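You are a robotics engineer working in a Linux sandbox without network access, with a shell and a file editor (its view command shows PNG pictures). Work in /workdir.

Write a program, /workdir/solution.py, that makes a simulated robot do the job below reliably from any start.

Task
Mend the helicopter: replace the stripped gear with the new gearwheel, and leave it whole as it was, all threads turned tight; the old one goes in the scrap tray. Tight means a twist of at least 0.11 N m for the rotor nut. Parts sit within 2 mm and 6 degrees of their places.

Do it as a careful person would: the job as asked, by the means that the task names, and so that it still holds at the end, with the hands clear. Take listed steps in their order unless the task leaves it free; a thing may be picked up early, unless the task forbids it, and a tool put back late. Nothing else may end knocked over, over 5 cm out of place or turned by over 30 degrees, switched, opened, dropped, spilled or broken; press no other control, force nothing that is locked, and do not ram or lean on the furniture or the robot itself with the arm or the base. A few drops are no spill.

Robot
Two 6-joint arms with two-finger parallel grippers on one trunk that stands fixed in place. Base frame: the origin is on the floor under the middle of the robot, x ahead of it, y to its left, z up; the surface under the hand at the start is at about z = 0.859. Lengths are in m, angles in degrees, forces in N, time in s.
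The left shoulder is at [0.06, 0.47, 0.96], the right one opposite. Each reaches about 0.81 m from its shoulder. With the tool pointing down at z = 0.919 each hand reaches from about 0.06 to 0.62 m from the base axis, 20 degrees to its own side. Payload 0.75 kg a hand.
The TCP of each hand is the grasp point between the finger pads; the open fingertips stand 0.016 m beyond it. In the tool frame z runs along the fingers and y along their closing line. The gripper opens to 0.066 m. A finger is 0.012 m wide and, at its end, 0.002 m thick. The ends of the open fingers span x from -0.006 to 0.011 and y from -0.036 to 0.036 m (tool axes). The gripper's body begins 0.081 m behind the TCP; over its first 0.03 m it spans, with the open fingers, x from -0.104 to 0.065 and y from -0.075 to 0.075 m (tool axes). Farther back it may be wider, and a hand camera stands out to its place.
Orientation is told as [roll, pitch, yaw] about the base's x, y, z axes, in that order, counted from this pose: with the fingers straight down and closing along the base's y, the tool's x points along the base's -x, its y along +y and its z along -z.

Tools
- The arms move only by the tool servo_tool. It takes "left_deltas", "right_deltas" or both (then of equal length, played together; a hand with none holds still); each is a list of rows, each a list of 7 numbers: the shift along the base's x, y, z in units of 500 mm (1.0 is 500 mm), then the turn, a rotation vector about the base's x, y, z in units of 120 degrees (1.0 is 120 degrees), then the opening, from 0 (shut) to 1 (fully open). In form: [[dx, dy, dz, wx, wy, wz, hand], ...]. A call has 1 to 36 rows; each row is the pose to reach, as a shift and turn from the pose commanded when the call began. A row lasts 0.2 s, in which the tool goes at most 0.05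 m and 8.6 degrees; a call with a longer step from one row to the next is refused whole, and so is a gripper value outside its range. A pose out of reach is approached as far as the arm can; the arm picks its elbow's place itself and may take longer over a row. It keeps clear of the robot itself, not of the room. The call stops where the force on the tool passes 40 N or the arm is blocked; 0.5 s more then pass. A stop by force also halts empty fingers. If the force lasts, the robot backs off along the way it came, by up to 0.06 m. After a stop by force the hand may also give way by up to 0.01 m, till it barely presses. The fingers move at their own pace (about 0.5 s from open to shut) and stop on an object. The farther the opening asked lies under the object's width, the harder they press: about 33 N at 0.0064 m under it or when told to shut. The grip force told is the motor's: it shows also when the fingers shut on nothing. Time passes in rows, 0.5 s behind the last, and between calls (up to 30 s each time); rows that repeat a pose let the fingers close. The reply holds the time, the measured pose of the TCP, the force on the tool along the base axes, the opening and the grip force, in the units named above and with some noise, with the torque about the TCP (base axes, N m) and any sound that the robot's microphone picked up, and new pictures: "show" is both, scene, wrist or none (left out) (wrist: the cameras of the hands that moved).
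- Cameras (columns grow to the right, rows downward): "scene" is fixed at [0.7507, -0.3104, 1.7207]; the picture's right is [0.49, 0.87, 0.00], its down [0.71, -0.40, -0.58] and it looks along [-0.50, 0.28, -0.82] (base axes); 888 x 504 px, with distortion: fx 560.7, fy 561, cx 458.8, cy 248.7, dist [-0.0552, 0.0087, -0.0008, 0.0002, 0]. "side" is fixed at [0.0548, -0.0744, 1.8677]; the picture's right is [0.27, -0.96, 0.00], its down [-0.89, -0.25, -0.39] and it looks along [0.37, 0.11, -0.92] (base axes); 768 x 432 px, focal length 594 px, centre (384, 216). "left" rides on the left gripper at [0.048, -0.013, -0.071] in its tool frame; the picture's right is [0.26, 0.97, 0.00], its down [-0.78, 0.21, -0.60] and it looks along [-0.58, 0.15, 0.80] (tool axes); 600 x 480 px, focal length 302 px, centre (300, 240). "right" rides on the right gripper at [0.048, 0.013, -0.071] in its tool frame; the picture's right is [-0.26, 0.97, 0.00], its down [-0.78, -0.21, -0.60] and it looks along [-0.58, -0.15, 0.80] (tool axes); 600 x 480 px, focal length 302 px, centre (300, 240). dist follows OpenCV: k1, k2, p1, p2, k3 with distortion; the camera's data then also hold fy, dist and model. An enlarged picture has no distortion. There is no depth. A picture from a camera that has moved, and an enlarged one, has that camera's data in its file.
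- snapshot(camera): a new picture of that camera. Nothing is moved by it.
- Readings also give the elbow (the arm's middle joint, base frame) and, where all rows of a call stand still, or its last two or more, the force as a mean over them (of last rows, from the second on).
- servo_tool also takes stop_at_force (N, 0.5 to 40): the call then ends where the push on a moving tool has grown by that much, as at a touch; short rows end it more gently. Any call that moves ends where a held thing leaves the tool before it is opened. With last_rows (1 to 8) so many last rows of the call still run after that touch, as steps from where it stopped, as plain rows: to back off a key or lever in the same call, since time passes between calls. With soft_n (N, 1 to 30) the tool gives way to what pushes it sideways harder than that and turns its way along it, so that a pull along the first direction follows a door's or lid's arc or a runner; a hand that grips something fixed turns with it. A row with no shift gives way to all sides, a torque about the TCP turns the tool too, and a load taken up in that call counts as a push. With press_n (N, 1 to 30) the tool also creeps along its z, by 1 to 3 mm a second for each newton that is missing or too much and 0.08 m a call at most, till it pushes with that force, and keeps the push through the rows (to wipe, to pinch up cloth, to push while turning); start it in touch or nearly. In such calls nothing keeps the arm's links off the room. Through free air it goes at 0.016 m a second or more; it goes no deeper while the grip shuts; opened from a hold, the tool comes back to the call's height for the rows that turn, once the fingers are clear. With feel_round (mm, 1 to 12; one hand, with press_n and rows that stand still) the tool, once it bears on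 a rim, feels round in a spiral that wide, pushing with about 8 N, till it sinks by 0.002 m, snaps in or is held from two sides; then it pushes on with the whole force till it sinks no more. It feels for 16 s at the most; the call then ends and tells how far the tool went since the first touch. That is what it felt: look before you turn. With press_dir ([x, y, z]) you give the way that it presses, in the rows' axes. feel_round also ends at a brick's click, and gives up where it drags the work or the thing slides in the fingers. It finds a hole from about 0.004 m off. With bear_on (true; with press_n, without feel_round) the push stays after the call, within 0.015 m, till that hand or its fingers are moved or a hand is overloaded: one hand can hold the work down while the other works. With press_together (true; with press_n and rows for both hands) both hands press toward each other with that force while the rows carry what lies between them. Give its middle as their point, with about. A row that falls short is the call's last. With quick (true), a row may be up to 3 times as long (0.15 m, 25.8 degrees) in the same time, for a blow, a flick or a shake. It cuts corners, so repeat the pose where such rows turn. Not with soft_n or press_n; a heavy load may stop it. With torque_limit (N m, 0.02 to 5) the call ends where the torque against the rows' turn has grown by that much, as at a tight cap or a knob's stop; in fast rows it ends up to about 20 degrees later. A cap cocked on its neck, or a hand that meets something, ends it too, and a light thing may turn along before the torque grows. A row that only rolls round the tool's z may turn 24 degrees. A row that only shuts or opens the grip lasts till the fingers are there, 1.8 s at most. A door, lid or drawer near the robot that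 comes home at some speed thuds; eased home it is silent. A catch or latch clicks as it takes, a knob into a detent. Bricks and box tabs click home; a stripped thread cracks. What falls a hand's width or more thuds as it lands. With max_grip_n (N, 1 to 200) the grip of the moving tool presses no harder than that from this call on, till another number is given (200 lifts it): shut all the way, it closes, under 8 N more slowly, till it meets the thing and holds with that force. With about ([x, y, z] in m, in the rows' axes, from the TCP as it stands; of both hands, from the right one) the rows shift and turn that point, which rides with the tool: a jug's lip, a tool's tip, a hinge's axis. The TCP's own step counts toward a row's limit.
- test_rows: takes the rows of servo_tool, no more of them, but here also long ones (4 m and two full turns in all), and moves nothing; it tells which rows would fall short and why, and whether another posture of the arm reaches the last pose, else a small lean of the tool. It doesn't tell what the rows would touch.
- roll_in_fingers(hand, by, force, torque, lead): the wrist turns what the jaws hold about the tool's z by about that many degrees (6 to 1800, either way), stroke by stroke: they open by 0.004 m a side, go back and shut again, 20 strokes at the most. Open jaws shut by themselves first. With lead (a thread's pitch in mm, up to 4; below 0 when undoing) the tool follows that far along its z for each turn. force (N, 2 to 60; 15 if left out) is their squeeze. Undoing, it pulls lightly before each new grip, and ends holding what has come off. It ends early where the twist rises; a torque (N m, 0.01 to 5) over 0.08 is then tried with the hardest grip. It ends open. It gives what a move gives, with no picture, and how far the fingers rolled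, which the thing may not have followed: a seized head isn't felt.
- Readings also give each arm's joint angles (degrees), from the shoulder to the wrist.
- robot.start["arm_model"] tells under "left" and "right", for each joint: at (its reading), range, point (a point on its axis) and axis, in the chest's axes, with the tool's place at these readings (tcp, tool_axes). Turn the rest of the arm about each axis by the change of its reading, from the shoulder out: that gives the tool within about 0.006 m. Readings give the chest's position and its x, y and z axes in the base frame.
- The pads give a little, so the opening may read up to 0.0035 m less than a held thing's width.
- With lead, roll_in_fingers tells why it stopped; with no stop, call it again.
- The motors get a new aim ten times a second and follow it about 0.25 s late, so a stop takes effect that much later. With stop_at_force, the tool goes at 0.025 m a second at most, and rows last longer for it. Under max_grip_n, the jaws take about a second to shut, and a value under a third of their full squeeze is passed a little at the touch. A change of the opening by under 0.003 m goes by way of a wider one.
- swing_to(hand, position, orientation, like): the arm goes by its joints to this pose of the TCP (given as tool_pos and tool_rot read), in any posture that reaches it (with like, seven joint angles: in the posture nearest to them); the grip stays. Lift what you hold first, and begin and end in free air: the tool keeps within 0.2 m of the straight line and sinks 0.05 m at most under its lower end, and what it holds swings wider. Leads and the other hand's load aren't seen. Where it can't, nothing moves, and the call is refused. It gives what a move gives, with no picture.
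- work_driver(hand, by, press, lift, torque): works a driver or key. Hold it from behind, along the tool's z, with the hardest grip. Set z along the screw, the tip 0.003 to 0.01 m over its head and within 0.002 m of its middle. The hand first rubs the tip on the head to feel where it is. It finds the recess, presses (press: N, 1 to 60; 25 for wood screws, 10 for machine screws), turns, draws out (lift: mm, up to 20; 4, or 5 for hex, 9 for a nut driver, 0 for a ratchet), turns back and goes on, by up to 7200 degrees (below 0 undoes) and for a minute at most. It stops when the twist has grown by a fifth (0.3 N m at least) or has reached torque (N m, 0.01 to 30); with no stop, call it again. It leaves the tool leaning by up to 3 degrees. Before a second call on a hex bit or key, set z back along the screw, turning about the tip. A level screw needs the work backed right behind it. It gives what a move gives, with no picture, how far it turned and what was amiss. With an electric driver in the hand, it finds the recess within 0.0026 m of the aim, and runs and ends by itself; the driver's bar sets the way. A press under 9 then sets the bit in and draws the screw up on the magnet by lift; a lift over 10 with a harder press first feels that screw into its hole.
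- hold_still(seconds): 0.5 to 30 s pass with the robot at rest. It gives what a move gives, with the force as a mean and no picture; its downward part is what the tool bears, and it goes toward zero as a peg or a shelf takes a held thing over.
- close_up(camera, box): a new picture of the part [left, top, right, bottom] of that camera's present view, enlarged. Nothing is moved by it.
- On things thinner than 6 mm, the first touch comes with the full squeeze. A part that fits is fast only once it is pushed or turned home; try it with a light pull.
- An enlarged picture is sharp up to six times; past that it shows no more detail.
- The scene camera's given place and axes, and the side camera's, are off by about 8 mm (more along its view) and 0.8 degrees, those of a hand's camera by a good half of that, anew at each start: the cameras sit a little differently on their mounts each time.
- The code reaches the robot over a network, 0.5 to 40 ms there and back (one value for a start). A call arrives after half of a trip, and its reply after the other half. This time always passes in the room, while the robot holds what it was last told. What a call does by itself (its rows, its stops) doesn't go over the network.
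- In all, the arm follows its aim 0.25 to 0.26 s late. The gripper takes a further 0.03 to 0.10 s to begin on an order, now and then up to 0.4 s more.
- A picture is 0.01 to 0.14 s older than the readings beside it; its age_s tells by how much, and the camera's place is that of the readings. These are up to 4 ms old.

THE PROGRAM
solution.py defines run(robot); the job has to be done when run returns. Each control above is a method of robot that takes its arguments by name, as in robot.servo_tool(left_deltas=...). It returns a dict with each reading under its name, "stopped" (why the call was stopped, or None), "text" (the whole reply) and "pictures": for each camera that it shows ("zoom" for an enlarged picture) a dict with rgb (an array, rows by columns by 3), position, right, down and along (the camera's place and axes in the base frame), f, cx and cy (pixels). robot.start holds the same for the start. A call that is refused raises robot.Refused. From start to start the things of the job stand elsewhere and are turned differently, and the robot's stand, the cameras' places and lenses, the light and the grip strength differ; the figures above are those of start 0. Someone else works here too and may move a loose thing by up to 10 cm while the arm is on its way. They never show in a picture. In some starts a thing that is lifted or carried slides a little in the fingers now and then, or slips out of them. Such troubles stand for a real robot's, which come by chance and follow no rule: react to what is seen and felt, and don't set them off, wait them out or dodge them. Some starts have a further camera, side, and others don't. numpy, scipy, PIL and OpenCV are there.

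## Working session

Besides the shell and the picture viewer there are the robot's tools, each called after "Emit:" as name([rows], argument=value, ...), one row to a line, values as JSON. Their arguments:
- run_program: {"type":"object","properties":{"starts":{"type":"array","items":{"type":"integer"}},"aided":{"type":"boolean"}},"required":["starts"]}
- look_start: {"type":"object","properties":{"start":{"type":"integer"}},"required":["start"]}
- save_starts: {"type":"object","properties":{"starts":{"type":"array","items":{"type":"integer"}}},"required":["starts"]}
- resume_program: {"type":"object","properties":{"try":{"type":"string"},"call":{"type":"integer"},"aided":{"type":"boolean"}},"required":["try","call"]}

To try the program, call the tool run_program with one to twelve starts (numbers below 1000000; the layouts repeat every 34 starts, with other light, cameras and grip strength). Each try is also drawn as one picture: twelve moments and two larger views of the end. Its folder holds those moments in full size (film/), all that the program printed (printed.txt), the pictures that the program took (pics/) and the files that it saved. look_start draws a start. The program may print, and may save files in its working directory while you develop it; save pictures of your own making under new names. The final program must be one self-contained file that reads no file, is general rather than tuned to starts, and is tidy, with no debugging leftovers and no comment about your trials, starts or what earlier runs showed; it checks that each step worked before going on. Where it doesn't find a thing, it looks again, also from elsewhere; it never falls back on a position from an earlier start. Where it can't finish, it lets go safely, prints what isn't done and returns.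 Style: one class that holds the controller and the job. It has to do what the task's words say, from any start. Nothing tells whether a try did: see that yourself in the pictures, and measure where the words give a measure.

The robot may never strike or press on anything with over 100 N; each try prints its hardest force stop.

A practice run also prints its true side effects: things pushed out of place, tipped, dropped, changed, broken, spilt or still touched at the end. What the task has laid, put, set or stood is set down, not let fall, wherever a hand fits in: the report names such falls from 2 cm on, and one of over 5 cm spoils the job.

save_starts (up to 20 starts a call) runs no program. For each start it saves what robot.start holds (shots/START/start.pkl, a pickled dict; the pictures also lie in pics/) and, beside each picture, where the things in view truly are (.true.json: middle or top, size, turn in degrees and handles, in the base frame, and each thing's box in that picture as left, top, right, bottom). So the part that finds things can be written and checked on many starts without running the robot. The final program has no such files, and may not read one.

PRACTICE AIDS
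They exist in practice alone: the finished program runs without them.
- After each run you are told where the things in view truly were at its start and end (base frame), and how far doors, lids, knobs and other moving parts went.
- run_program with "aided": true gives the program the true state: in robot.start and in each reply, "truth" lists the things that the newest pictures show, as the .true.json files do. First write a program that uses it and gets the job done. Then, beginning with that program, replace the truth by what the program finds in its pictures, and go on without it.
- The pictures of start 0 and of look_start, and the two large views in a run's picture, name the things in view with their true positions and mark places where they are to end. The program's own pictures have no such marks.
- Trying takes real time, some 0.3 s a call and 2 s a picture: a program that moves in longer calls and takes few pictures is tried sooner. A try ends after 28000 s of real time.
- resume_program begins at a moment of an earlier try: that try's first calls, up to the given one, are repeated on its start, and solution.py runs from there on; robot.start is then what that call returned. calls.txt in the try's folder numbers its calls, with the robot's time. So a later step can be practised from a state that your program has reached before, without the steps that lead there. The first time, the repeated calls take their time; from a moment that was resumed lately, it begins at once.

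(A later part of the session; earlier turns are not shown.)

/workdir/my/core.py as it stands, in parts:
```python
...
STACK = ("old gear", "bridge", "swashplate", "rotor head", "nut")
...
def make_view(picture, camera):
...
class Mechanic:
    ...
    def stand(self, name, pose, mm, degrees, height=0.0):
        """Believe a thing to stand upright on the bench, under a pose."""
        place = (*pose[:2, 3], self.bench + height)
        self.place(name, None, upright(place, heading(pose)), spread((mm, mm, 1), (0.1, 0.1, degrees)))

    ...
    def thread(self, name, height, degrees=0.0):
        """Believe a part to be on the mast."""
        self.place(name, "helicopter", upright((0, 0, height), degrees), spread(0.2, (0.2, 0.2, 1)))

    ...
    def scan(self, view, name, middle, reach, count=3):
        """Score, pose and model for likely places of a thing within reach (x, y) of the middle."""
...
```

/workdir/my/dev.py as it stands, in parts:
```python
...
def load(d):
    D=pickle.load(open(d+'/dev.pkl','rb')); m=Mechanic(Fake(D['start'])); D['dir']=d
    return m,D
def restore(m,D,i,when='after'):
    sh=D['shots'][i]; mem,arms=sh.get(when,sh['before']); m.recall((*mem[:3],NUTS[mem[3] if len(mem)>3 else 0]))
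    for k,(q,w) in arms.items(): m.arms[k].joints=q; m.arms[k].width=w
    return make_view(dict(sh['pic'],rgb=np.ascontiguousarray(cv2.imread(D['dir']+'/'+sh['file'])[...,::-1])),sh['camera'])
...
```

Emit:
run_program(starts=[226,227,228,229,230,231,232,233,234,235,236,237], aided=true)

```text
start 226: the program ran to its end; ended at 1157 s after 650 calls; force stops 0; side effects: none; picture: runs/037_start226/film.png
truly, at the start (base frame, m): gearwheel middle [0.445, 0.316, 0.876], turned 139.0 degrees; bearing bridge middle [0.398, 0.12, 0.945], turned -90.0 degrees; swashplate middle [0.398, 0.12, 0.961], turned -90.0 degrees; rotor head middle [0.398, 0.12, 0.985], turned -90.0 degrees; rotor nut middle [0.398, 0.12, 1.006], turned -90.0 degrees; stripped gear middle [0.398, 0.12, 0.928], turned -90.0 degrees; scrap tray top [0.363, -0.265, 0.872], turned -90.0 degrees; model helicopter middle [0.398, 0.042, 0.938], turned -90.0 degrees; scrap tray middle [0.363, -0.265, 0.881], turned -90.0 degrees; nut driver middle [0.555, 0.27, 0.877], turned 180.0 degrees; speed controller board middle [0.59, 0.14, 0.882], turned -90.0 degrees; flight battery middle [0.615, 0.341, 0.883], turned 91.0 degrees; brass wool ball middle [0.57, -0.04, 0.888], turned -90.0 degrees
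truly, at the end (base frame, m): gearwheel middle [0.395, 0.127, 0.928], turned 89.0 degrees; bearing bridge middle [0.395, 0.127, 0.945], turned -93.0 degrees; swashplate middle [0.395, 0.127, 0.961], turned -93.0 degrees; rotor head middle [0.395, 0.127, 0.985], turned -93.0 degrees; rotor nut middle [0.395, 0.127, 1.006], turned 128.0 degrees; stripped gear middle [0.371, -0.27, 0.88], turned -90.0 degrees; scrap tray top [0.363, -0.265, 0.872], turned -90.0 degrees; white battery plug middle [0.557, 0.56, 0.872], turned 179.0 degrees; white battery minus lead middle [0.559, 0.633, 0.872]; white battery plus lead middle [0.566, 0.633, 0.872]; flight battery middle [0.558, 0.729, 0.883], turned -91.0 degrees; blue battery plug middle [0.61, 0.51, 0.872], turned 1.0 degrees; scrap tray middle [0.363, -0.265, 0.881], turned -90.0 degrees; orange battery plug middle [0.631, 0.6, 0.872], turned -178.0 degrees; blue battery plus lead middle [0.603, 0.437, 0.872]; blue battery minus lead middle [0.611, 0.437, 0.872]
truly, parts that move: pitch stick turns from 0 (shut) to 27 (open) degrees: -0 at the start, -0 to -0 on the way, -0 at the end; roll gimbal turns from 0 (shut) to 25 (open) degrees: 0 at the start, 0 to 0 on the way, 0 at the end; tape measure hook slides from 0 (shut) to 50 (open) mm: -0 at the start, -0 to -0 on the way, -0 at the end; throttle stick turns from -27 (shut) to 27 (open) degrees: -27 at the start, -27 to -27 on the way, -27 at the end; transmitter power switch turns from -12 (shut) to 12 (open) degrees: -12 at the start, -12 to -12 on the way, -12 at the end; temperature dial turns from 0 (shut) to 240 (open) degrees: 0 at the start, 0 to 0 on the way, 0 at the end; yaw gimbal turns from 0 (shut) to 25 (open) degrees: 0 at the start, 0 to 0 on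 the way, 0 at the end; stop button slides from 0 (shut) to 2 (open) mm: -0 at the start, -0 to -0 on the way, -0 at the end
The nut is tight at about 0.20 N m.
The helicopter is mended.

start 227: the program ran to its end; ended at 1291 s after 720 calls; force stops 0; side effects: none; picture: runs/037_start227/film.png
truly, at the start (base frame, m): gearwheel middle [0.35, 0.325, 0.876], turned -56.0 degrees; bearing bridge middle [0.448, 0.12, 0.945], turned -90.0 degrees; swashplate middle [0.448, 0.12, 0.961], turned -90.0 degrees; rotor head middle [0.448, 0.12, 0.985], turned -90.0 degrees; rotor nut middle [0.448, 0.12, 1.006], turned -90.0 degrees; stripped gear middle [0.448, 0.12, 0.928], turned -90.0 degrees; scrap tray top [0.413, -0.265, 0.872], turned -90.0 degrees; model helicopter middle [0.448, 0.042, 0.938], turned -90.0 degrees; scrap tray middle [0.413, -0.265, 0.881], turned -90.0 degrees; nut driver middle [0.605, 0.27, 0.877], turned 180.0 degrees; flight battery middle [0.665, 0.341, 0.883], turned 91.0 degrees; speed controller board middle [0.64, 0.14, 0.882], turned -90.0 degrees
truly, at the end (base frame, m): gearwheel middle [0.443, 0.13, 0.928], turned -98.0 degrees; bearing bridge middle [0.443, 0.13, 0.945], turned -93.0 degrees; swashplate middle [0.443, 0.13, 0.961], turned -94.0 degrees; rotor head middle [0.443, 0.13, 0.985], turned -95.0 degrees; rotor nut middle [0.443, 0.13, 1.006], turned 96.0 degrees; stripped gear middle [0.413, -0.27, 0.88], turned -151.0 degrees; scrap tray top [0.413, -0.265, 0.872], turned -90.0 degrees; scrap tray middle [0.413, -0.265, 0.881], turned -90.0 degrees
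truly, parts that move: pitch stick turns from 0 (shut) to 27 (open) degrees: -0 at the start, -0 to -0 on the way, -0 at the end; roll gimbal turns from 0 (shut) to 25 (open) degrees: 0 at the start, 0 to 0 on the way, 0 at the end; temperature dial turns from 0 (shut) to 240 (open) degrees: 0 at the start, 0 to 0 on the way, 0 at the end; tape measure hook slides from 0 (shut) to 50 (open) mm: -0 at the start, -0 to -0 on the way, -0 at the end; rear left motor turns from 0 (shut) to 360 (open) degrees: -0 at the start, -0 to -0 on the way, -0 at the end; throttle stick turns from -27 (shut) to 27 (open) degrees: -27 at the start, -27 to -27 on the way, -27 at the end; transmitter power switch turns from -12 (shut) to 12 (open) degrees: -12 at the start, -12 to -12 on the way, -12 at the end; store button slides from 0 (shut) to 2 (open) mm: -0 at the start, -0 to -0 on the way, -0 at the end
171 SLIP rotor head g 27.1 height 148 on mast [-1.  2.] moved (tool x,y) [-6. -8.] ([0.443, 0.125, 0.985], 0)
Trying again: the rotor head slipped out of the fingers.
Trying again: the new gear was not where it had been.
The nut is tight at about 0.23 N m.
The helicopter is mended.

start 228: the program ran to its end; ended at 1288 s after 698 calls; force stops 0; side effects: none; picture: runs/037_start228/film.png
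truly, at the start (base frame, m): gearwheel middle [0.337, 0.309, 0.876], turned 45.0 degrees; bearing bridge middle [0.448, 0.12, 0.945], turned -90.0 degrees; swashplate middle [0.448, 0.12, 0.961], turned -90.0 degrees; rotor head middle [0.448, 0.12, 0.985], turned -90.0 degrees; rotor nut middle [0.448, 0.12, 1.006], turned -90.0 degrees; stripped gear middle [0.448, 0.12, 0.928], turned -90.0 degrees; scrap tray top [0.413, -0.265, 0.872], turned -90.0 degrees; model helicopter middle [0.448, 0.042, 0.938], turned -90.0 degrees; scrap tray middle [0.413, -0.265, 0.881], turned -90.0 degrees; nut driver middle [0.605, 0.27, 0.877], turned 180.0 degrees; brass wool ball middle [0.62, -0.04, 0.888], turned -90.0 degrees; speed controller board middle [0.64, 0.14, 0.882], turned -90.0 degrees
truly, at the end (base frame, m): gearwheel middle [0.443, 0.123, 0.928], turned 30.0 degrees; bearing bridge middle [0.443, 0.123, 0.945], turned -90.0 degrees; swashplate middle [0.443, 0.123, 0.961], turned -91.0 degrees; rotor head middle [0.443, 0.123, 0.985], turned -91.0 degrees; rotor nut middle [0.443, 0.123, 1.006], turned 136.0 degrees; stripped gear middle [0.415, -0.263, 0.88], turned -150.0 degrees; scrap tray top [0.413, -0.265, 0.872], turned -90.0 degrees; white battery plug middle [0.607, 0.56, 0.872], turned 179.0 degrees; white battery minus lead middle [0.609, 0.633, 0.872]; scrap tray middle [0.413, -0.265, 0.881], turned -90.0 degrees; white battery plus lead middle [0.616, 0.633, 0.872]
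truly, parts that move: pitch stick turns from 0 (shut) to 27 (open) degrees: -0 at the start, -0 to -0 on the way, -0 at the end; roll gimbal turns from 0 (shut) to 25 (open) degrees: 0 at the start, 0 to 0 on the way, 0 at the end; tape measure hook slides from 0 (shut) to 50 (open) mm: -0 at the start, -0 to -0 on the way, -0 at the end; rear left motor turns from 0 (shut) to 360 (open) degrees: -0 at the start, -0 to -0 on the way, -0 at the end; temperature dial turns from 0 (shut) to 240 (open) degrees: 0 at the start, 0 to 0 on the way, 0 at the end; throttle stick turns from -27 (shut) to 27 (open) degrees: -27 at the start, -27 to -27 on the way, -27 at the end; transmitter power switch turns from -12 (shut) to 12 (open) degrees: -12 at the start, -12 to -12 on the way, -12 at the end; yaw gimbal turns from 0 (shut) to 25 (open) degrees: 0 at the start, 0 to 0 on the way, 0 at the end
207 SLIP swashplate g 22.1 height 148 on mast [1. 0.] moved (tool x,y) [-5. -5.] ([0.446, 0.122, 0.961], 0)
Trying again: the swashplate slipped out of the fingers.
The nut is tight at about 0.22 N m.
The helicopter is mended.

start 229: the program ran to its end; ended at 1272 s after 711 calls; force stops 0; side effects: none; picture: runs/037_start229/film.png
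truly, at the start (base frame, m): gearwheel middle [0.359, 0.45, 0.876], turned 114.0 degrees; bearing bridge middle [0.448, 0.17, 0.945], turned -90.0 degrees; swashplate middle [0.448, 0.17, 0.961], turned -90.0 degrees; rotor head middle [0.448, 0.17, 0.985], turned -90.0 degrees; rotor nut middle [0.448, 0.17, 1.006], turned -90.0 degrees; stripped gear middle [0.448, 0.17, 0.928], turned -90.0 degrees; scrap tray top [0.413, -0.215, 0.872], turned -90.0 degrees; model helicopter middle [0.448, 0.092, 0.938], turned -90.0 degrees; nut driver middle [0.605, 0.32, 0.877], turned 180.0 degrees; scrap tray middle [0.413, -0.215, 0.881], turned -90.0 degrees; speed controller board middle [0.64, 0.19, 0.882], turned -90.0 degrees; flight battery middle [0.665, 0.391, 0.883], turned 91.0 degrees
truly, at the end (base frame, m): gearwheel middle [0.443, 0.173, 0.928], turned 85.0 degrees; bearing bridge middle [0.443, 0.173, 0.945], turned -94.0 degrees; swashplate middle [0.443, 0.173, 0.961], turned -94.0 degrees; rotor head middle [0.443, 0.173, 0.985], turned -95.0 degrees; rotor nut middle [0.442, 0.173, 1.006], turned 100.0 degrees; stripped gear middle [0.414, -0.22, 0.88], turned -147.0 degrees; scrap tray top [0.413, -0.215, 0.872], turned -90.0 degrees; white battery plug middle [0.607, 0.61, 0.872], turned 179.0 degrees; white battery minus lead middle [0.609, 0.683, 0.872]; white battery plus lead middle [0.616, 0.683, 0.872]
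truly, parts that move: pitch stick turns from 0 (shut) to 27 (open) degrees: -0 at the start, -0 to -0 on the way, -0 at the end; tape measure hook slides from 0 (shut) to 50 (open) mm: -0 at the start, -0 to -0 on the way, -0 at the end; temperature dial turns from 0 (shut) to 240 (open) degrees: 0 at the start, 0 to 0 on the way, 0 at the end; throttle stick turns from -27 (shut) to 27 (open) degrees: -27 at the start, -27 to -27 on the way, -27 at the end; transmitter power switch turns from -12 (shut) to 12 (open) degrees: -12 at the start, -12 to -12 on the way, -12 at the end; roll gimbal turns from 0 (shut) to 25 (open) degrees: 0 at the start, 0 to 0 on the way, 0 at the end; fume fan switch turns from -12 (shut) to 12 (open) degrees: -12 at the start, -12 to -12 on the way, -12 at the end; fan rotor turns from 0 (shut) to 360 (open) degrees: 0 at the start, 0 to 0 on the way, 0 at the end
219 SLIP bridge g 21.3 height 149 on mast [ 0. -1.] moved (tool x,y) [7. 7.] ([0.445, 0.171, 0.945], 0)
Trying again: the bridge slipped out of the fingers.
322 SLIP new gear g 5.8 height 168 on mast [-69. 236.] moved (tool x,y) [20. 27.] ([0.351, 0.433, 0.876], 0)
Trying again: the new gear slipped out of the fingers.
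The nut is tight at about 0.21 N m.
The helicopter is mended.

start 230: the program ran to its end; ended at 1349 s after 698 calls; force stops 0; side effects: none; picture: runs/037_start230/film.png
truly, at the start (base frame, m): gearwheel middle [0.437, 0.431, 0.876], turned -93.0 degrees; bearing bridge middle [0.498, 0.22, 0.945], turned -90.0 degrees; swashplate middle [0.498, 0.22, 0.961], turned -90.0 degrees; rotor head middle [0.498, 0.22, 0.985], turned -90.0 degrees; rotor nut middle [0.498, 0.22, 1.006], turned -90.0 degrees; stripped gear middle [0.498, 0.22, 0.928], turned -90.0 degrees; scrap tray top [0.463, -0.165, 0.872], turned -90.0 degrees; model helicopter middle [0.498, 0.142, 0.938], turned -90.0 degrees; scrap tray middle [0.463, -0.165, 0.881], turned -90.0 degrees
truly, at the end (base frame, m): gearwheel middle [0.496, 0.221, 0.928], turned -93.0 degrees; bearing bridge middle [0.496, 0.221, 0.945], turned -93.0 degrees; swashplate middle [0.496, 0.221, 0.961], turned -93.0 degrees; rotor head middle [0.496, 0.221, 0.985], turned -94.0 degrees; rotor nut middle [0.496, 0.221, 1.006], turned 63.0 degrees; stripped gear middle [0.466, -0.164, 0.88], turned -90.0 degrees; scrap tray top [0.463, -0.165, 0.872], turned -90.0 degrees
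truly, parts that move: pitch stick turns from 0 (shut) to 27 (open) degrees: -0 at the start, -0 to -0 on the way, -0 at the end; soldering station switch turns from -12 (shut) to 12 (open) degrees: -12 at the start, -12 to -12 on the way, -12 at the end; roll gimbal turns from 0 (shut) to 25 (open) degrees: 0 at the start, 0 to 0 on the way, 0 at the end; tape measure hook slides from 0 (shut) to 50 (open) mm: -0 at the start, -0 to -0 on the way, -0 at the end; temperature dial turns from 0 (shut) to 240 (open) degrees: 0 at the start, 0 to 0 on the way, 0 at the end; throttle stick turns from -27 (shut) to 27 (open) degrees: -27 at the start, -27 to -27 on the way, -27 at the end; transmitter power switch turns from -12 (shut) to 12 (open) degrees: -12 at the start, -12 to -12 on the way, -12 at the end; yaw gimbal turns from 0 (shut) to 25 (open) degrees: 0 at the start, 0 to 0 on the way, 0 at the end
Trying again: the old gear was not where it had been.
Trying again: the old gear could not be gripped where it lay.
The nut is tight at about 0.23 N m.
The helicopter is mended.

start 231: the program ran to its end; ended at 1603 s after 856 calls; force stops 0; side effects: none; picture: runs/037_start231/film.png
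truly, at the start (base frame, m): gearwheel middle [0.353, 0.462, 0.876], turned -133.0 degrees; bearing bridge middle [0.448, 0.27, 0.945], turned -90.0 degrees; swashplate middle [0.448, 0.27, 0.961], turned -90.0 degrees; rotor head middle [0.448, 0.27, 0.985], turned -90.0 degrees; rotor nut middle [0.448, 0.27, 1.006], turned -90.0 degrees; stripped gear middle [0.448, 0.27, 0.928], turned -90.0 degrees; scrap tray top [0.413, -0.115, 0.872], turned -90.0 degrees; model helicopter middle [0.448, 0.192, 0.938], turned -90.0 degrees; nut driver middle [0.605, 0.42, 0.877], turned 180.0 degrees; flight battery middle [0.665, 0.491, 0.883], turned 91.0 degrees; speed controller board middle [0.64, 0.29, 0.882], turned -90.0 degrees; blue battery plus lead middle [0.653, 0.587, 0.872]; blue battery minus lead middle [0.661, 0.587, 0.872]
truly, at the end (base frame, m): gearwheel middle [0.435, 0.268, 0.928], turned -157.0 degrees; bearing bridge middle [0.435, 0.268, 0.945], turned -97.0 degrees; swashplate middle [0.435, 0.268, 0.961], turned -97.0 degrees; rotor head middle [0.435, 0.268, 0.985], turned -97.0 degrees; rotor nut middle [0.435, 0.268, 1.006], turned 57.0 degrees; stripped gear middle [0.416, -0.113, 0.88], turned -85.0 degrees; scrap tray top [0.413, -0.115, 0.872], turned -90.0 degrees; model helicopter middle [0.425, 0.191, 0.938], turned -97.0 degrees; nut driver middle [0.605, 0.42, 0.877], turned 180.0 degrees; white battery plug middle [0.607, 0.71, 0.872], turned 179.0 degrees
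truly, parts that move: pitch stick turns from 0 (shut) to 27 (open) degrees: -0 at the start, -0 to -0 on the way, -0 at the end; temperature dial turns from 0 (shut) to 240 (open) degrees: 0 at the start, 0 to 0 on the way, 0 at the end; soldering station switch turns from -12 (shut) to 12 (open) degrees: -12 at the start, -12 to -12 on the way, -12 at the end; roll gimbal turns from 0 (shut) to 25 (open) degrees: 0 at the start, 0 to 0 on the way, 0 at the end; throttle stick turns from -27 (shut) to 27 (open) degrees: -27 at the start, -27 to -27 on the way, -27 at the end; transmitter power switch turns from -12 (shut) to 12 (open) degrees: -12 at the start, -12 to -12 on the way, -12 at the end; fume fan switch turns from -12 (shut) to 12 (open) degrees: -12 at the start, -12 to -12 on the way, -12 at the end; fan rotor turns from 0 (shut) to 360 (open) degrees: 0 at the start, 0 to 0 on the way, 0 at the end
Trying again: the nut was not where it had been.
Trying again: the nut could not be gripped where it lay.
Trying again: the nut could not be gripped where it lay.
The nut is tight at about 0.21 N m.
The helicopter is mended.

start 232: the program ran to its end; ended at 1268 s after 685 calls; force stops 0; side effects: none; picture: runs/037_start232/film.png
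truly, at the start (base frame, m): gearwheel middle [0.483, 0.458, 0.876], turned 4.0 degrees; bearing bridge middle [0.448, 0.27, 0.945], turned -90.0 degrees; swashplate middle [0.448, 0.27, 0.961], turned -90.0 degrees; rotor head middle [0.448, 0.27, 0.985], turned -90.0 degrees; rotor nut middle [0.448, 0.27, 1.006], turned -90.0 degrees; stripped gear middle [0.448, 0.27, 0.928], turned -90.0 degrees; scrap tray top [0.413, -0.115, 0.872], turned -90.0 degrees; model helicopter middle [0.448, 0.192, 0.938], turned -90.0 degrees
truly, at the end (base frame, m): gearwheel middle [0.445, 0.272, 0.928], turned -34.0 degrees; bearing bridge middle [0.445, 0.272, 0.945], turned -93.0 degrees; swashplate middle [0.445, 0.272, 0.961], turned -94.0 degrees; rotor head middle [0.445, 0.271, 0.985], turned -94.0 degrees; rotor nut middle [0.446, 0.272, 1.006], turned 109.0 degrees; stripped gear middle [0.414, -0.113, 0.88], turned -89.0 degrees; scrap tray top [0.413, -0.115, 0.872], turned -90.0 degrees; model helicopter middle [0.441, 0.194, 0.938], turned -93.0 degrees; white battery plug middle [0.607, 0.71, 0.872], turned 179.0 degrees; nut driver middle [0.605, 0.42, 0.877], turned 180.0 degrees
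truly, parts that move: pitch stick turns from 0 (shut) to 27 (open) degrees: -0 at the start, -0 to -0 on the way, -0 at the end; tape measure hook slides from 0 (shut) to 50 (open) mm: -0 at the start, -0 to -0 on the way, -0 at the end; throttle stick turns from -27 (shut) to 27 (open) degrees: -27 at the start, -27 to -27 on the way, -27 at the end; temperature dial turns from 0 (shut) to 240 (open) degrees: 0 at the start, 0 to 0 on the way, 0 at the end; roll gimbal turns from 0 (shut) to 25 (open) degrees: 0 at the start, 0 to 0 on the way, 0 at the end; transmitter power switch turns from -12 (shut) to 12 (open) degrees: -12 at the start, -12 to -12 on the way, -12 at the end; top steel drawer cabinet drawer slides from 0 (shut) to 315 (open) mm: 0 at the start, 0 to 0 on the way, 0 at the end; fume fan switch turns from -12 (shut) to 12 (open) degrees: -12 at the start, -12 to -12 on the way, -12 at the end
The nut is tight at about 0.20 N m.
The helicopter is mended.

start 233: the program ran to its end; ended at 1339 s after 763 calls; force stops 0; side effects: none; picture: runs/037_start233/film.png
truly, at the start (base frame, m): gearwheel middle [0.285, 0.254, 0.876], turned 61.0 degrees; bearing bridge middle [0.398, 0.17, 0.945], turned -90.0 degrees; swashplate middle [0.398, 0.17, 0.961], turned -90.0 degrees; rotor head middle [0.398, 0.17, 0.985], turned -90.0 degrees; rotor nut middle [0.398, 0.17, 1.006], turned -90.0 degrees; stripped gear middle [0.398, 0.17, 0.928], turned -90.0 degrees; scrap tray top [0.363, -0.215, 0.872], turned -90.0 degrees; model helicopter middle [0.398, 0.092, 0.938], turned -90.0 degrees; scrap tray middle [0.363, -0.215, 0.881], turned -90.0 degrees; nut driver middle [0.555, 0.32, 0.877], turned 180.0 degrees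; speed controller board middle [0.59, 0.19, 0.882], turned -90.0 degrees; brass wool ball middle [0.57, 0.01, 0.888], turned -90.0 degrees
truly, at the end (base frame, m): gearwheel middle [0.392, 0.177, 0.928], turned 35.0 degrees; bearing bridge middle [0.392, 0.177, 0.945], turned -87.0 degrees; swashplate middle [0.392, 0.177, 0.961], turned -87.0 degrees; rotor head middle [0.392, 0.177, 0.985], turned -88.0 degrees; rotor nut middle [0.392, 0.177, 1.006], turned 92.0 degrees; stripped gear middle [0.365, -0.215, 0.88], turned -148.0 degrees; scrap tray top [0.363, -0.215, 0.872], turned -90.0 degrees; blue battery plus lead middle [0.603, 0.487, 0.872]; blue battery minus lead middle [0.611, 0.487, 0.872]; nut driver middle [0.555, 0.32, 0.877], turned 180.0 degrees
truly, parts that move: pitch stick turns from 0 (shut) to 27 (open) degrees: -0 at the start, -0 to -0 on the way, -0 at the end; roll gimbal turns from 0 (shut) to 25 (open) degrees: 0 at the start, 0 to 0 on the way, 0 at the end; throttle stick turns from -27 (shut) to 27 (open) degrees: -27 at the start, -27 to -27 on the way, -27 at the end; yaw gimbal turns from 0 (shut) to 25 (open) degrees: 0 at the start, 0 to 0 on the way, 0 at the end; transmitter power switch turns from -12 (shut) to 12 (open) degrees: -12 at the start, -12 to -12 on the way, -12 at the end; tape measure hook slides from 0 (shut) to 50 (open) mm: -0 at the start, -0 to -0 on the way, -0 at the end; soldering station switch turns from -12 (shut) to 12 (open) degrees: -12 at the start, -12 to -12 on the way, -12 at the end; temperature dial turns from 0 (shut) to 240 (open) degrees: 0 at the start, 0 to 0 on the way, 0 at the end
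Trying again: the swashplate does not lie as it did.
The nut is tight at about 0.24 N m.
The helicopter is mended.

start 234: the program ran to its end; ended at 1184 s after 656 calls; force stops 0; side effects: none; picture: runs/037_start234/film.png
truly, at the start (base frame, m): gearwheel middle [0.353, 0.303, 0.876], turned -79.0 degrees; bearing bridge middle [0.448, 0.12, 0.945], turned -90.0 degrees; swashplate middle [0.448, 0.12, 0.961], turned -90.0 degrees; rotor head middle [0.448, 0.12, 0.985], turned -90.0 degrees; rotor nut middle [0.448, 0.12, 1.006], turned -90.0 degrees; stripped gear middle [0.448, 0.12, 0.928], turned -90.0 degrees; scrap tray top [0.413, -0.265, 0.872], turned -90.0 degrees; model helicopter middle [0.448, 0.042, 0.938], turned -90.0 degrees; scrap tray middle [0.413, -0.265, 0.881], turned -90.0 degrees; brass wool ball middle [0.62, -0.04, 0.888], turned -90.0 degrees; nut driver middle [0.605, 0.27, 0.877], turned 180.0 degrees
truly, at the end (base frame, m): gearwheel middle [0.431, 0.125, 0.928], turned -94.0 degrees; bearing bridge middle [0.431, 0.125, 0.945], turned -94.0 degrees; swashplate middle [0.431, 0.124, 0.961], turned -95.0 degrees; rotor head middle [0.431, 0.124, 0.985], turned -95.0 degrees; rotor nut middle [0.431, 0.125, 1.006], turned 105.0 degrees; stripped gear middle [0.411, -0.268, 0.88], turned -149.0 degrees; scrap tray top [0.413, -0.265, 0.872], turned -90.0 degrees; white battery plug middle [0.607, 0.56, 0.872], turned 179.0 degrees; white battery minus lead middle [0.609, 0.633, 0.872]; white battery plus lead middle [0.616, 0.633, 0.872]; scrap tray middle [0.413, -0.265, 0.881], turned -90.0 degrees; flight battery middle [0.608, 0.729, 0.883], turned -91.0 degrees
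truly, parts that move: pitch stick turns from 0 (shut) to 27 (open) degrees: -0 at the start, -0 to -0 on the way, -0 at the end; roll gimbal turns from 0 (shut) to 25 (open) degrees: 0 at the start, 0 to 0 on the way, 0 at the end; tape measure hook slides from 0 (shut) to 50 (open) mm: -0 at the start, -0 to -0 on the way, -0 at the end; rear left motor turns from 0 (shut) to 360 (open) degrees: -0 at the start, -0 to -0 on the way, -0 at the end; temperature dial turns from 0 (shut) to 240 (open) degrees: 0 at the start, 0 to 0 on the way, 0 at the end; throttle stick turns from -27 (shut) to 27 (open) degrees: -27 at the start, -27 to -27 on the way, -27 at the end; transmitter power switch turns from -12 (shut) to 12 (open) degrees: -12 at the start, -12 to -12 on the way, -12 at the end; yaw gimbal turns from 0 (shut) to 25 (open) degrees: 0 at the start, 0 to 0 on the way, 0 at the end
The nut is tight at about 0.19 N m.
The helicopter is mended.

start 235: the program ran to its end; ended at 1205 s after 663 calls; force stops 0; side effects: none; picture: runs/037_start235/film.png
truly, at the start (base frame, m): gearwheel middle [0.597, 0.212, 0.876], turned 62.0 degrees; bearing bridge middle [0.498, 0.22, 0.945], turned -90.0 degrees; swashplate middle [0.498, 0.22, 0.961], turned -90.0 degrees; rotor head middle [0.498, 0.22, 0.985], turned -90.0 degrees; rotor nut middle [0.498, 0.22, 1.006], turned -90.0 degrees; stripped gear middle [0.498, 0.22, 0.928], turned -90.0 degrees; scrap tray top [0.463, -0.165, 0.872], turned -90.0 degrees; model helicopter middle [0.498, 0.142, 0.938], turned -90.0 degrees; scrap tray middle [0.463, -0.165, 0.881], turned -90.0 degrees; nut driver middle [0.655, 0.37, 0.877], turned 180.0 degrees
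truly, at the end (base frame, m): gearwheel middle [0.498, 0.223, 0.928], turned 146.0 degrees; bearing bridge middle [0.498, 0.224, 0.945], turned -95.0 degrees; swashplate middle [0.498, 0.224, 0.961], turned -95.0 degrees; rotor head middle [0.498, 0.223, 0.985], turned -95.0 degrees; rotor nut middle [0.498, 0.224, 1.006], turned 62.0 degrees; stripped gear middle [0.465, -0.163, 0.88], turned -150.0 degrees; scrap tray top [0.463, -0.165, 0.872], turned -90.0 degrees
truly, parts that move: temperature dial turns from 0 (shut) to 240 (open) degrees: 0 at the start, 0 to 0 on the way, 0 at the end; pitch stick turns from 0 (shut) to 27 (open) degrees: -0 at the start, -0 to -0 on the way, -0 at the end; tape measure hook slides from 0 (shut) to 50 (open) mm: -0 at the start, -0 to -0 on the way, -0 at the end; roll gimbal turns from 0 (shut) to 25 (open) degrees: 0 at the start, 0 to 0 on the way, 0 at the end; transmitter power switch turns from -12 (shut) to 12 (open) degrees: -12 at the start, -12 to -12 on the way, -12 at the end; throttle stick turns from -27 (shut) to 27 (open) degrees: -27 at the start, -27 to -27 on the way, -27 at the end; fume fan switch turns from -12 (shut) to 12 (open) degrees: -12 at the start, -12 to -12 on the way, -12 at the end; fan rotor turns from 0 (shut) to 360 (open) degrees: 0 at the start, 0 to 0 on the way, 0 at the end
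The nut is tight at about 0.21 N m.
The helicopter is mended.

start 236: the program ran to its end; ended at 568 s after 298 calls; force stops 0; side effects: none; picture: runs/037_start236/film.png
truly, at the start (base frame, m): gearwheel middle [0.404, 0.316, 0.876], turned 99.0 degrees; bearing bridge middle [0.448, 0.12, 0.945], turned -90.0 degrees; swashplate middle [0.448, 0.12, 0.961], turned -90.0 degrees; rotor head middle [0.448, 0.12, 0.985], turned -90.0 degrees; rotor nut middle [0.448, 0.12, 1.006], turned -90.0 degrees; stripped gear middle [0.448, 0.12, 0.928], turned -90.0 degrees; scrap tray top [0.413, -0.265, 0.872], turned -90.0 degrees; model helicopter middle [0.448, 0.042, 0.938], turned -90.0 degrees; scrap tray middle [0.413, -0.265, 0.881], turned -90.0 degrees; nut driver middle [0.605, 0.27, 0.877], turned 180.0 degrees; flight battery middle [0.665, 0.341, 0.883], turned 91.0 degrees; speed controller board middle [0.64, 0.14, 0.882], turned -90.0 degrees
truly, at the end (base frame, m): gearwheel middle [0.404, 0.316, 0.876], turned 99.0 degrees; bearing bridge middle [0.532, 0.626, 0.875], turned 92.0 degrees; swashplate middle [0.543, 0.43, 0.877], turned 3.0 degrees; rotor head middle [0.46, 0.518, 0.883], turned 93.0 degrees; rotor nut middle [0.531, 0.356, 0.874], turned 7.0 degrees; stripped gear middle [0.353, 0.009, 0.876], turned -117.0 degrees; scrap tray top [0.413, -0.265, 0.872], turned -90.0 degrees; white battery plug middle [0.607, 0.56, 0.872], turned 179.0 degrees; white battery minus lead middle [0.609, 0.633, 0.872]; white battery plus lead middle [0.616, 0.633, 0.872]; scrap tray middle [0.413, -0.265, 0.881], turned -90.0 degrees; flight battery middle [0.608, 0.729, 0.883], turned -91.0 degrees
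truly, parts that move: pitch stick turns from 0 (shut) to 27 (open) degrees: -0 at the start, -0 to -0 on the way, -0 at the end; roll gimbal turns from 0 (shut) to 25 (open) degrees: 0 at the start, 0 to 0 on the way, 0 at the end; tape measure hook slides from 0 (shut) to 50 (open) mm: -0 at the start, -0 to -0 on the way, -0 at the end; rear left motor turns from 0 (shut) to 360 (open) degrees: -0 at the start, -0 to -0 on the way, -0 at the end; throttle stick turns from -27 (shut) to 27 (open) degrees: -27 at the start, -27 to -27 on the way, -27 at the end; temperature dial turns from 0 (shut) to 240 (open) degrees: 0 at the start, 0 to 0 on the way, 0 at the end; transmitter power switch turns from -12 (shut) to 12 (open) degrees: -12 at the start, -12 to -12 on the way, -12 at the end; yaw gimbal turns from 0 (shut) to 25 (open) degrees: 0 at the start, 0 to 0 on the way, 0 at the end
Stopped: the right arm does not reach so far. Not done: put the old gear in the scrap tray; mount the new gear; mount the bridge; see that the helicopter stands in its place; mount the swashplate; mount the rotor head; start the nut; tighten the nut; see that all parts sit right.

start 237: the program ran to its end; ended at 1174 s after 641 calls; force stops 0; side effects: none; picture: runs/037_start237/film.png
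truly, at the start (base frame, m): gearwheel middle [0.424, 0.419, 0.876], turned -55.0 degrees; bearing bridge middle [0.398, 0.17, 0.945], turned -90.0 degrees; swashplate middle [0.398, 0.17, 0.961], turned -90.0 degrees; rotor head middle [0.398, 0.17, 0.985], turned -90.0 degrees; rotor nut middle [0.398, 0.17, 1.006], turned -90.0 degrees; stripped gear middle [0.398, 0.17, 0.928], turned -90.0 degrees; scrap tray top [0.363, -0.215, 0.872], turned -90.0 degrees; model helicopter middle [0.398, 0.092, 0.938], turned -90.0 degrees; nut driver middle [0.555, 0.32, 0.877], turned 180.0 degrees; scrap tray middle [0.363, -0.215, 0.881], turned -90.0 degrees; speed controller board middle [0.59, 0.19, 0.882], turned -90.0 degrees; flight battery middle [0.615, 0.391, 0.883], turned 91.0 degrees; blue battery plus lead middle [0.603, 0.487, 0.872]
truly, at the end (base frame, m): gearwheel middle [0.387, 0.173, 0.928], turned -87.0 degrees; bearing bridge middle [0.387, 0.173, 0.945], turned -88.0 degrees; swashplate middle [0.387, 0.173, 0.961], turned -88.0 degrees; rotor head middle [0.387, 0.173, 0.985], turned -88.0 degrees; rotor nut middle [0.387, 0.173, 1.006], turned 110.0 degrees; stripped gear middle [0.366, -0.218, 0.88], turned -149.0 degrees; scrap tray top [0.363, -0.215, 0.872], turned -90.0 degrees; white battery minus lead middle [0.559, 0.683, 0.872]; white battery plus lead middle [0.566, 0.683, 0.872]; blue battery plug middle [0.61, 0.56, 0.872], turned 1.0 degrees; blue battery plus lead middle [0.603, 0.487, 0.872]; flight battery middle [0.558, 0.779, 0.883], turned -91.0 degrees; blue battery minus lead middle [0.611, 0.487, 0.872]; nut driver middle [0.555, 0.32, 0.877], turned 180.0 degrees; orange battery plug middle [0.631, 0.65, 0.872],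 turned -178.0 degrees
truly, parts that move: pitch stick turns from 0 (shut) to 27 (open) degrees: -0 at the start, -0 to -0 on the way, -0 at the end; roll gimbal turns from 0 (shut) to 25 (open) degrees: 0 at the start, 0 to 0 on the way, 0 at the end; throttle stick turns from -27 (shut) to 27 (open) degrees: -27 at the start, -27 to -27 on the way, -27 at the end; tape measure hook slides from 0 (shut) to 50 (open) mm: -0 at the start, -0 to -0 on the way, -0 at the end; transmitter power switch turns from -12 (shut) to 12 (open) degrees: -12 at the start, -12 to -12 on the way, -12 at the end; temperature dial turns from 0 (shut) to 240 (open) degrees: 0 at the start, 0 to 0 on the way, 0 at the end; yaw gimbal turns from 0 (shut) to 25 (open) degrees: 0 at the start, 0 to 0 on the way, 0 at the end; charge current dial turns from 0 (shut) to 240 (open) degrees: 0 at the start, 0 to 0 on the way, 0 at the end
Trying again: the new gear was not where it had been.
The nut is tight at about 0.21 N m.
The helicopter is mended.
```

```bash
cd /workdir/my; tail -22 ../runs/037_start236/trace.txt | cut -c1-190; echo; grep -n -B8 -A6 "MISHAP" ../runs/037_start231/trace.txt | cut -c1-190 | head -70
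```

```text
265   see#55 helicopter in None True [0.31, 0.51] [439.4 121.6 867.6] h 3.1 t 0.0 [0.443, 0.046, 0.938] -88.0 0
267   see#56 helicopter in None True [0.47] [439.  120.7 867.6] h 2.2 t 0.0 [0.443, 0.046, 0.938] -88.0 0
269   see#57 helicopter in None True [0.48] [439.1 120.4 867.5] h 2.5 t 0.0 [0.443, 0.046, 0.938] -88.0 0
271   see#58 helicopter in None True [0.5] [439.1 120.5 867.5] h 2.3 t 0.0 [0.443, 0.046, 0.938] -88.0 0
273   see#59 scrap tray in None True [0.24, 0.28, 0.39, 0.4, 0.42] [180.2 678.  867.5] h -0.6 t 0.0 [0.413, -0.265, 0.881] -90.0 0
273 grip ('right', 'old gear', False) (60, 10)
276   see#60 old gear in None True [0.57] [350.9   3.5 867.4] h -27.7 t 0.0 [0.351, 0.006, 0.876] -118.0 0
278   see#61 old gear in None True [0.44, 0.45, 0.42] [350.2   3.3 867.6] h -27.9 t 0.0 [0.351, 0.006, 0.876] -118.0 0
280   settle 1 [-0.4 -0.6  0.5]
282   shut tip [ -94.92 -114.25   11.26] yaw 60.0 tilt 9.6 F [-1.6, -1.1, -0.5] Tz 0.0 w 19.9 g 3.6 
283   push miss [0.1 0.8 1.4] foot [ -94.2 -112.5    9.4] h -30.1 tip [ -94.82 -113.52   20.67] yaw 60.0 tilt 9.4 F [0.4, 0.1, -4.7] Tz 0.07 w 19.9 g 3.4 
284   push miss [-0.4 -0.1  1.5] foot [ -94.8 -113.3   31.5] h -30.0 tip [ -95.41 -114.33   42.79] yaw 60.0 tilt 9.4 F [0.3, 0.1, -5.3] Tz 0.02 w 19.9 g 3.5 
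286   see#62 old gear in right True [0.38, 0.37] [ 3.5 -0.3 27.2] h 88.0 t 170.2 [0.351, 0.007, 0.909] -117.0 0
287 MISHAP scrap_old_gear  the right arm does not reach so far
287 STEP unload left t=540
287 STEP rest left t=540
288 STEP unload right t=543
288 spot ('right', 'old gear', True) [ -93. -113.] -28
291   see#64 old gear in right True [0.35, 0.34] [ 3.5 -0.2 27.2] h 88.0 t 170.5 [0.352, 0.006, 0.886] -117.0 1
292   push miss [-0.   1.3  2.5] foot [ -93.3 -111.4   -0. ] h -30.0 tip [ -94.   -112.49   11.11] yaw 60.2 tilt 9.5 F [-0.8, 0.9, 4.4] Tz -0.06 w 19.9 g 3.6 
296   see#65 old gear in None True [0.51] [351.3   5.9 868.1] h -27.7 t 0.0 [0.353, 0.009, 0.876] -117.0 0
296 STEP rest right t=558

247-429   see#105 helicopter in None True [0.52] [450.  281.6 867.8] h 2.7 t 0.1 [0.441, 0.192, 0.938] -89.0 0
248-429   see#105 rotor head in helicopter True [0.66] [  0.2  -0.  102. ] h -0.1 t 0.1 [0.439, 0.27, 0.985] -89.0 0
249-430 STEP start_nut  t=862
250-430 grip ('left', 'nut', False) (80, 0)
251-434   see#107 nut/0 in None True [0.8] [538.6 496.7 867.1] h -146.6 t 0.0 [0.533, 0.483, 0.874] -5.0 0
252-436   see#108 nut/0 in None False [0.06, 0.07, -0.01] [538.6 496.7 867.1] h -146.6 t 0.0 [0.463, 0.455, 0.874] -4.0 0
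253-439   see#109 nut/0 in None True [-0.0, 0.0, 0.8] [468.8 467.3 867.8] h -156.6 t 0.0 [0.463, 0.455, 0.874] -4.0 0
254-441   see#110 nut/0 in None True [0.79] [468.8 467.7 866.8] h -156.6 t 0.0 [0.463, 0.455, 0.874] -4.0 0
255:441 MISHAP start_nut  the nut was not where it had been
256-441 grip ('left', 'nut') None
257-441 grip ('left', 'nut', True) None
258-441 grip ('right', 'nut') None
259-441 grip ('right', 'nut', True) None
260-441 grip ('left', 'rotor head', False) (-90, 0)
261-444   see#111 helicopter in None True [0.49] [450.4 282.  867.9] h 2.7 t 0.1 [0.441, 0.192, 0.938] -89.0 0
--
267-452   push miss [-0.1 -0.   0.9] foot [ -1.1  -0.1 110.7] h -0.1 tip [ -1.05   1.11 123.84] yaw -87.7 tilt 0.4 F [-0.3, 0.2, -5.0] Tz -0.04 w 17.0 g 22.8 
268-453   push miss [0.  0.2 0. ] foot [ -1.2   0.3 149. ] h 0.0 tip [ -1.01   1.38 162.12] yaw -87.6 tilt 0.9 F [-8.2, 4.6, -5.1] Tz -0.01 w 17.0 g 22.0 
269-455   see#113 rotor head in left True [0.66] [ 1.9 -0.2 28.9] h -90.3 t 179.3 [0.438, 0.27, 1.033] -89.0 1
270-455   see#113 helicopter in None True [0.46, 0.46] [449.8 281.7 867.9] h 2.8 t 0.1 [0.44, 0.192, 0.938] -89.0 0
271-456 spot ('left', 'rotor head', False) [ -0. 407.] -177
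272-460   see#115 rotor head in left True [0.67] [ 1.9 -0.1 28.9] h -90.5 t 179.4 [0.43, 0.674, 0.897] 91.0 1
273-461   push miss [0.7 0.7 2.6] foot [  0.8 407.4   0.4] h 179.7 tip [  0.62 406.41  13.26] yaw 91.7 tilt 0.6 F [2.1, 1.2, 7.4] Tz 0.04 w 17.8 g 8.3 
274-465   see#116 rotor head in None True [0.67] [432.  687.7 868.1] h -177.6 t 0.0 [0.432, 0.675, 0.883] 91.0 0
275:465 MISHAP start_nut  the nut could not be gripped where it lay
276-465 grip ('left', 'nut', False) (290, 0)
277-469   see#117 nut/0 in None True [0.79] [469.3 467.5 866. ] h -156.6 t 0.0 [0.463, 0.455, 0.874] -4.0 0
278-471   see#118 nut/0 in None True [0.51] [469.8 467.3 865.9] h -156.6 t 0.0 [0.463, 0.455, 0.874] -4.0 0
279-472   settle 0 [ 0.5  0.7 -1. ]
280-474   shut tip [ 28.03 187.79  -0.14] yaw -69.8 tilt 0.2 F [0.9, 0.4, 0.8] Tz -0.01 w 23.6 g 6.7 
281-475   push miss [0.2 0.2 0.5] foot [ 29.3 184.7   6.7] h -159.2 tip [ 28.28 187.91   8.35] yaw -69.8 tilt 0.2 F [-0.5, 0.1, -3.6] Tz -0.09 w 23.6 g 6.8 
--
321-532   push miss [-0.3  0.5  0.2] foot [ -1.1   0.6 110.1] h 0.4 tip [ -1.1    0.91 124.28] yaw -86.7 tilt 0.2 F [-0.1, 0.6, -4.9] Tz 0.0 w 17.1 g 23.2 
322-533   push miss [ 0.   0.5 -0.7] foot [ -0.9   0.6 148.3] h 0.5 tip [ -0.86   0.91 162.47] yaw -86.5 tilt 0.4 F [-8.4, 4.3, -5.0] Tz -0.06 w 17.1 g 22.6 
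323-535   see#134 rotor head in left True [0.67] [ 2.4 -0.2 29.9] h -90.0 t 179.5 [0.438, 0.27, 1.032] -88.0 0
324-535   see#134 helicopter in None True [0.47] [448.5 282.3 868. ] h 2.7 t 0.1 [0.439, 0.193, 0.938] -89.0 0
325-536 spot ('left', 'rotor head', False) [ 54. 368.] -177
326-540   see#136 rotor head in left True [0.67] [ 2.4 -0.1 29.9] h -90.2 t 179.5 [0.486, 0.641, 0.898] 91.0 1
327-541   push miss [0.2 1.1 2.2] foot [ 54.4 368.8   0.2] h -179.8 tip [ 54.24 368.25  14.08] yaw 92.6 tilt 0.5 F [2.1, 1.4, 6.3] Tz -0.07 w 17.5 g 7.7 
328-545   see#137 rotor head in None True [0.67] [485.7 652.9 868. ] h -177.3 t 0.0 [0.485, 0.639, 0.883] 91.0 0
329:545 MISHAP start_nut  the nut could not be gripped where it lay
330-545 grip ('left', 'nut', False) (230, 0)
331-549   see#138 nut/0 in None True [0.79] [441.7 462.3 867.5] h -146.8 t 0.0 [0.435, 0.451, 0.874] 6.0 0
332-551   see#139 nut/0 in None True [0.55] [441.8 462.3 867.4] h -146.8 t 0.0 [0.435, 0.451, 0.874] 6.0 0
333-552   settle 0 [ 0.2  0.8 -0.1]
334-554   shut tip [  2.82 183.39   1.79] yaw -130.0 tilt 0.2 F [-1.2, -0.3, -1.1] Tz 0.03 w 25.4 g 8.3 
335-555   push miss [-0.3 -0.   1.2] foot [  0.2 181.    8.8] h -149.3 tip [  2.46 183.35  10.94] yaw -129.9 tilt 0.4 F [-0.2, 0.1, -5.5] Tz -0.04 w 25.4 g 8.4 
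```

```bash
cd /workdir/my; python3 dev.py ../runs/037_start236 2 '[0,59]'; cat > t6.py <<'E'
from dev import *
m,D=load('../runs/037_start236'); v=restore(m,D,1,'before'); v=restore(m,D,0,'before')
for name in ("helicopter", "new gear", "scrap tray"):
    m.stand(name, np.eye(4), 0, 0)
    if name == "helicopter":
        for part in STACK: m.thread(part, m.things[part].seat)
    hits=m.scan(v,name,(380,200),np.array([280,720])); print(name,[(round(float(s),2),p[:2,3].round()) for s,p,_ in hits])
    m.stand(name,hits[0][1],15,3)
E
python3 t6.py
```

```text
66
helicopter [(0.66, array([454., 116.])), (0.45, array([442.,  95.])), (0.4, array([445.,  71.]))]
new gear [(0.81, array([414., 314.])), (0.55, array([422., 292.])), (0.54, array([624., -43.]))]
scrap tray [(0.49, array([198., 804.])), (0.49, array([ 352., -331.])), (0.47, array([ 415., -324.]))]
```

View /workdir/my/m.png

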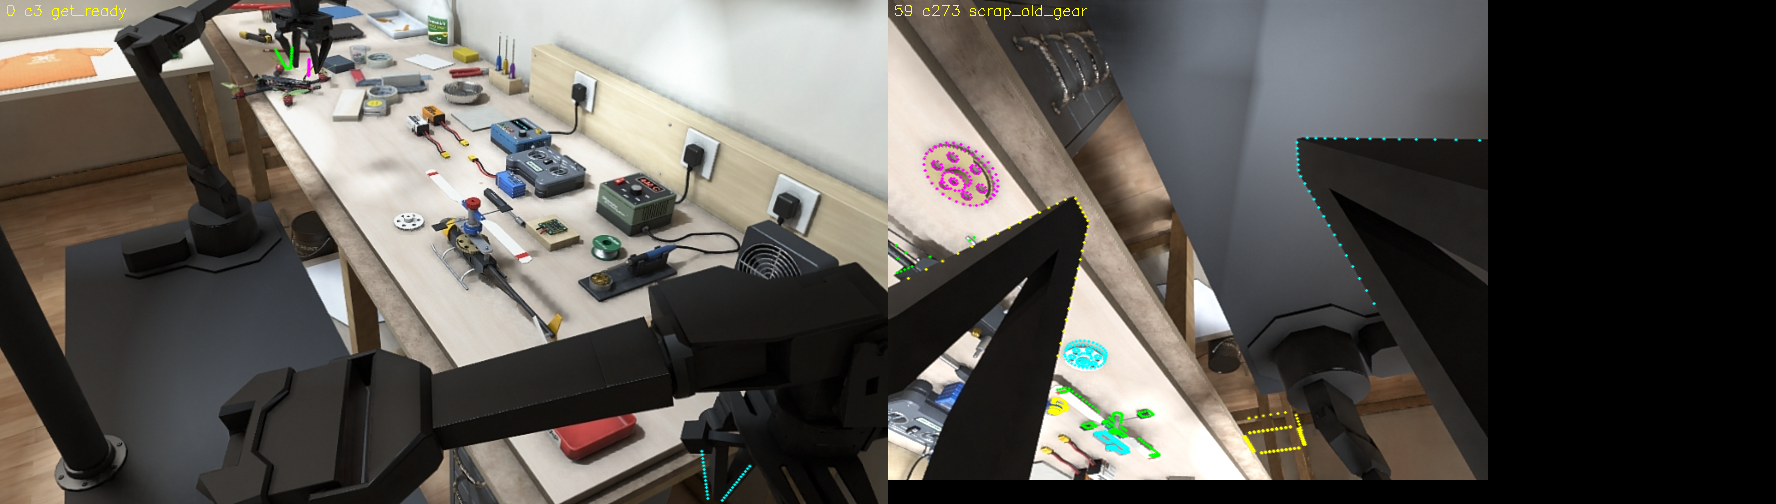

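```bash
cd /workdir/my; cat > t6.py <<'E'
from dev import *
import glob
for d in sorted(glob.glob('../runs/037_*')+glob.glob('../runs/031_*')):
    m,D=load(d); v=restore(m,D,0,'before'); T=np.array([t['centre'] for t in D['start']['truth'] if t['name']=='scrap tray' and 'centre' in t][:1] or [[0,0,0]])[0]*1e3
    out=[]
    m.stand('scrap tray',np.eye(4),0,0)
    for view in (v,make_view(D['start']['pictures']['scene'],'scene camera')):
        hits=m.scan(view,'scrap tray',(380,200),np.array([280,720])); out.append([(round(float(s),2),int(norm(p[:2,3]-T[:2]))) for s,p,_ in hits[:2]])
    print(d[-12:],T[:2],out)
E
python3 t6.py
```

```text
031_start214 [ 413. -265.] [[(0.99, 11), (0.78, 34)], [(0.99, 9), (0.83, 32)]]
031_start215 [ 413. -265.] [[(0.89, 21), (0.81, 12)], [(0.88, 21), (0.8, 13)]]
031_start216 [ 363. -265.] [[(0.93, 2), (0.81, 34)], [(0.93, 2), (0.81, 34)]]
031_start217 [ 363. -315.] [[(0.83, 17), (0.61, 19)], [(0.83, 17), (0.64, 19)]]
031_start218 [ 363. -215.] [[(0.89, 1), (0.74, 25)], [(0.89, 1), (0.74, 25)]]
031_start219 [ 413. -165.] [[(0.92, 10), (0.78, 26)], [(0.92, 10), (0.78, 26)]]
031_start220 [ 363. -165.] [[(0.98, 16), (0.85, 8)], [(0.98, 16), (0.85, 8)]]
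031_start221 [0. 0.] [[(0.83, 425), (0.77, 421)], [(0.83, 425), (0.77, 421)]]
031_start222 [ 363. -265.] [[(0.9, 22), (0.8, 7)], [(0.87, 22), (0.79, 9)]]
031_start223 [ 363. -215.] [[(1.0, 14), (0.85, 33)], [(1.0, 14), (0.85, 33)]]
031_start224 [ 413. -265.] [[(0.84, 11), (0.79, 14)], [(0.82, 13), (0.78, 12)]]
031_start225 [ 363. -265.] [[(0.89, 12), (0.74, 23)], [(0.89, 12), (0.74, 23)]]
037_start226 [ 363. -265.] [[(0.95, 5), (0.78, 26)], [(0.95, 5), (0.71, 28)]]
037_start227 [ 413. -265.] [[(0.89, 5), (0.76, 20)], [(0.89, 5), (0.76, 20)]]
037_start228 [ 413. -265.] [[(0.9, 0), (0.75, 24)], [(0.86, 3), (0.74, 24)]]
037_start229 [ 413. -215.] [[(1.0, 15), (0.61, 28)], [(1.0, 15), (0.61, 50)]]
037_start230 [ 463. -165.] [[(0.99, 27), (0.79, 42)], [(0.99, 26), (0.72, 44)]]
037_start231 [0. 0.] [[(0.89, 406), (0.76, 430)], [(0.89, 406), (0.76, 430)]]
037_start232 [0. 0.] [[(0.9, 399), (0.73, 374)], [(0.9, 399), (0.73, 374)]]
037_start233 [ 363. -215.] [[(0.98, 14), (0.86, 13)], [(0.98, 14), (0.86, 13)]]
037_start234 [ 413. -265.] [[(0.98, 24), (0.78, 36)], [(0.95, 21), (0.63, 39)]]
037_start235 [ 463. -165.] [[(0.88, 16), (0.72, 41)], [(0.88, 16), (0.72, 41)]]
037_start236 [ 413. -265.] [[(0.49, 1090), (0.49, 89)], [(0.93, 7), (0.75, 30)]]
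037_start237 [ 363. -215.] [[(0.88, 4), (0.73, 20)], [(0.88, 4), (0.73, 20)]]
```

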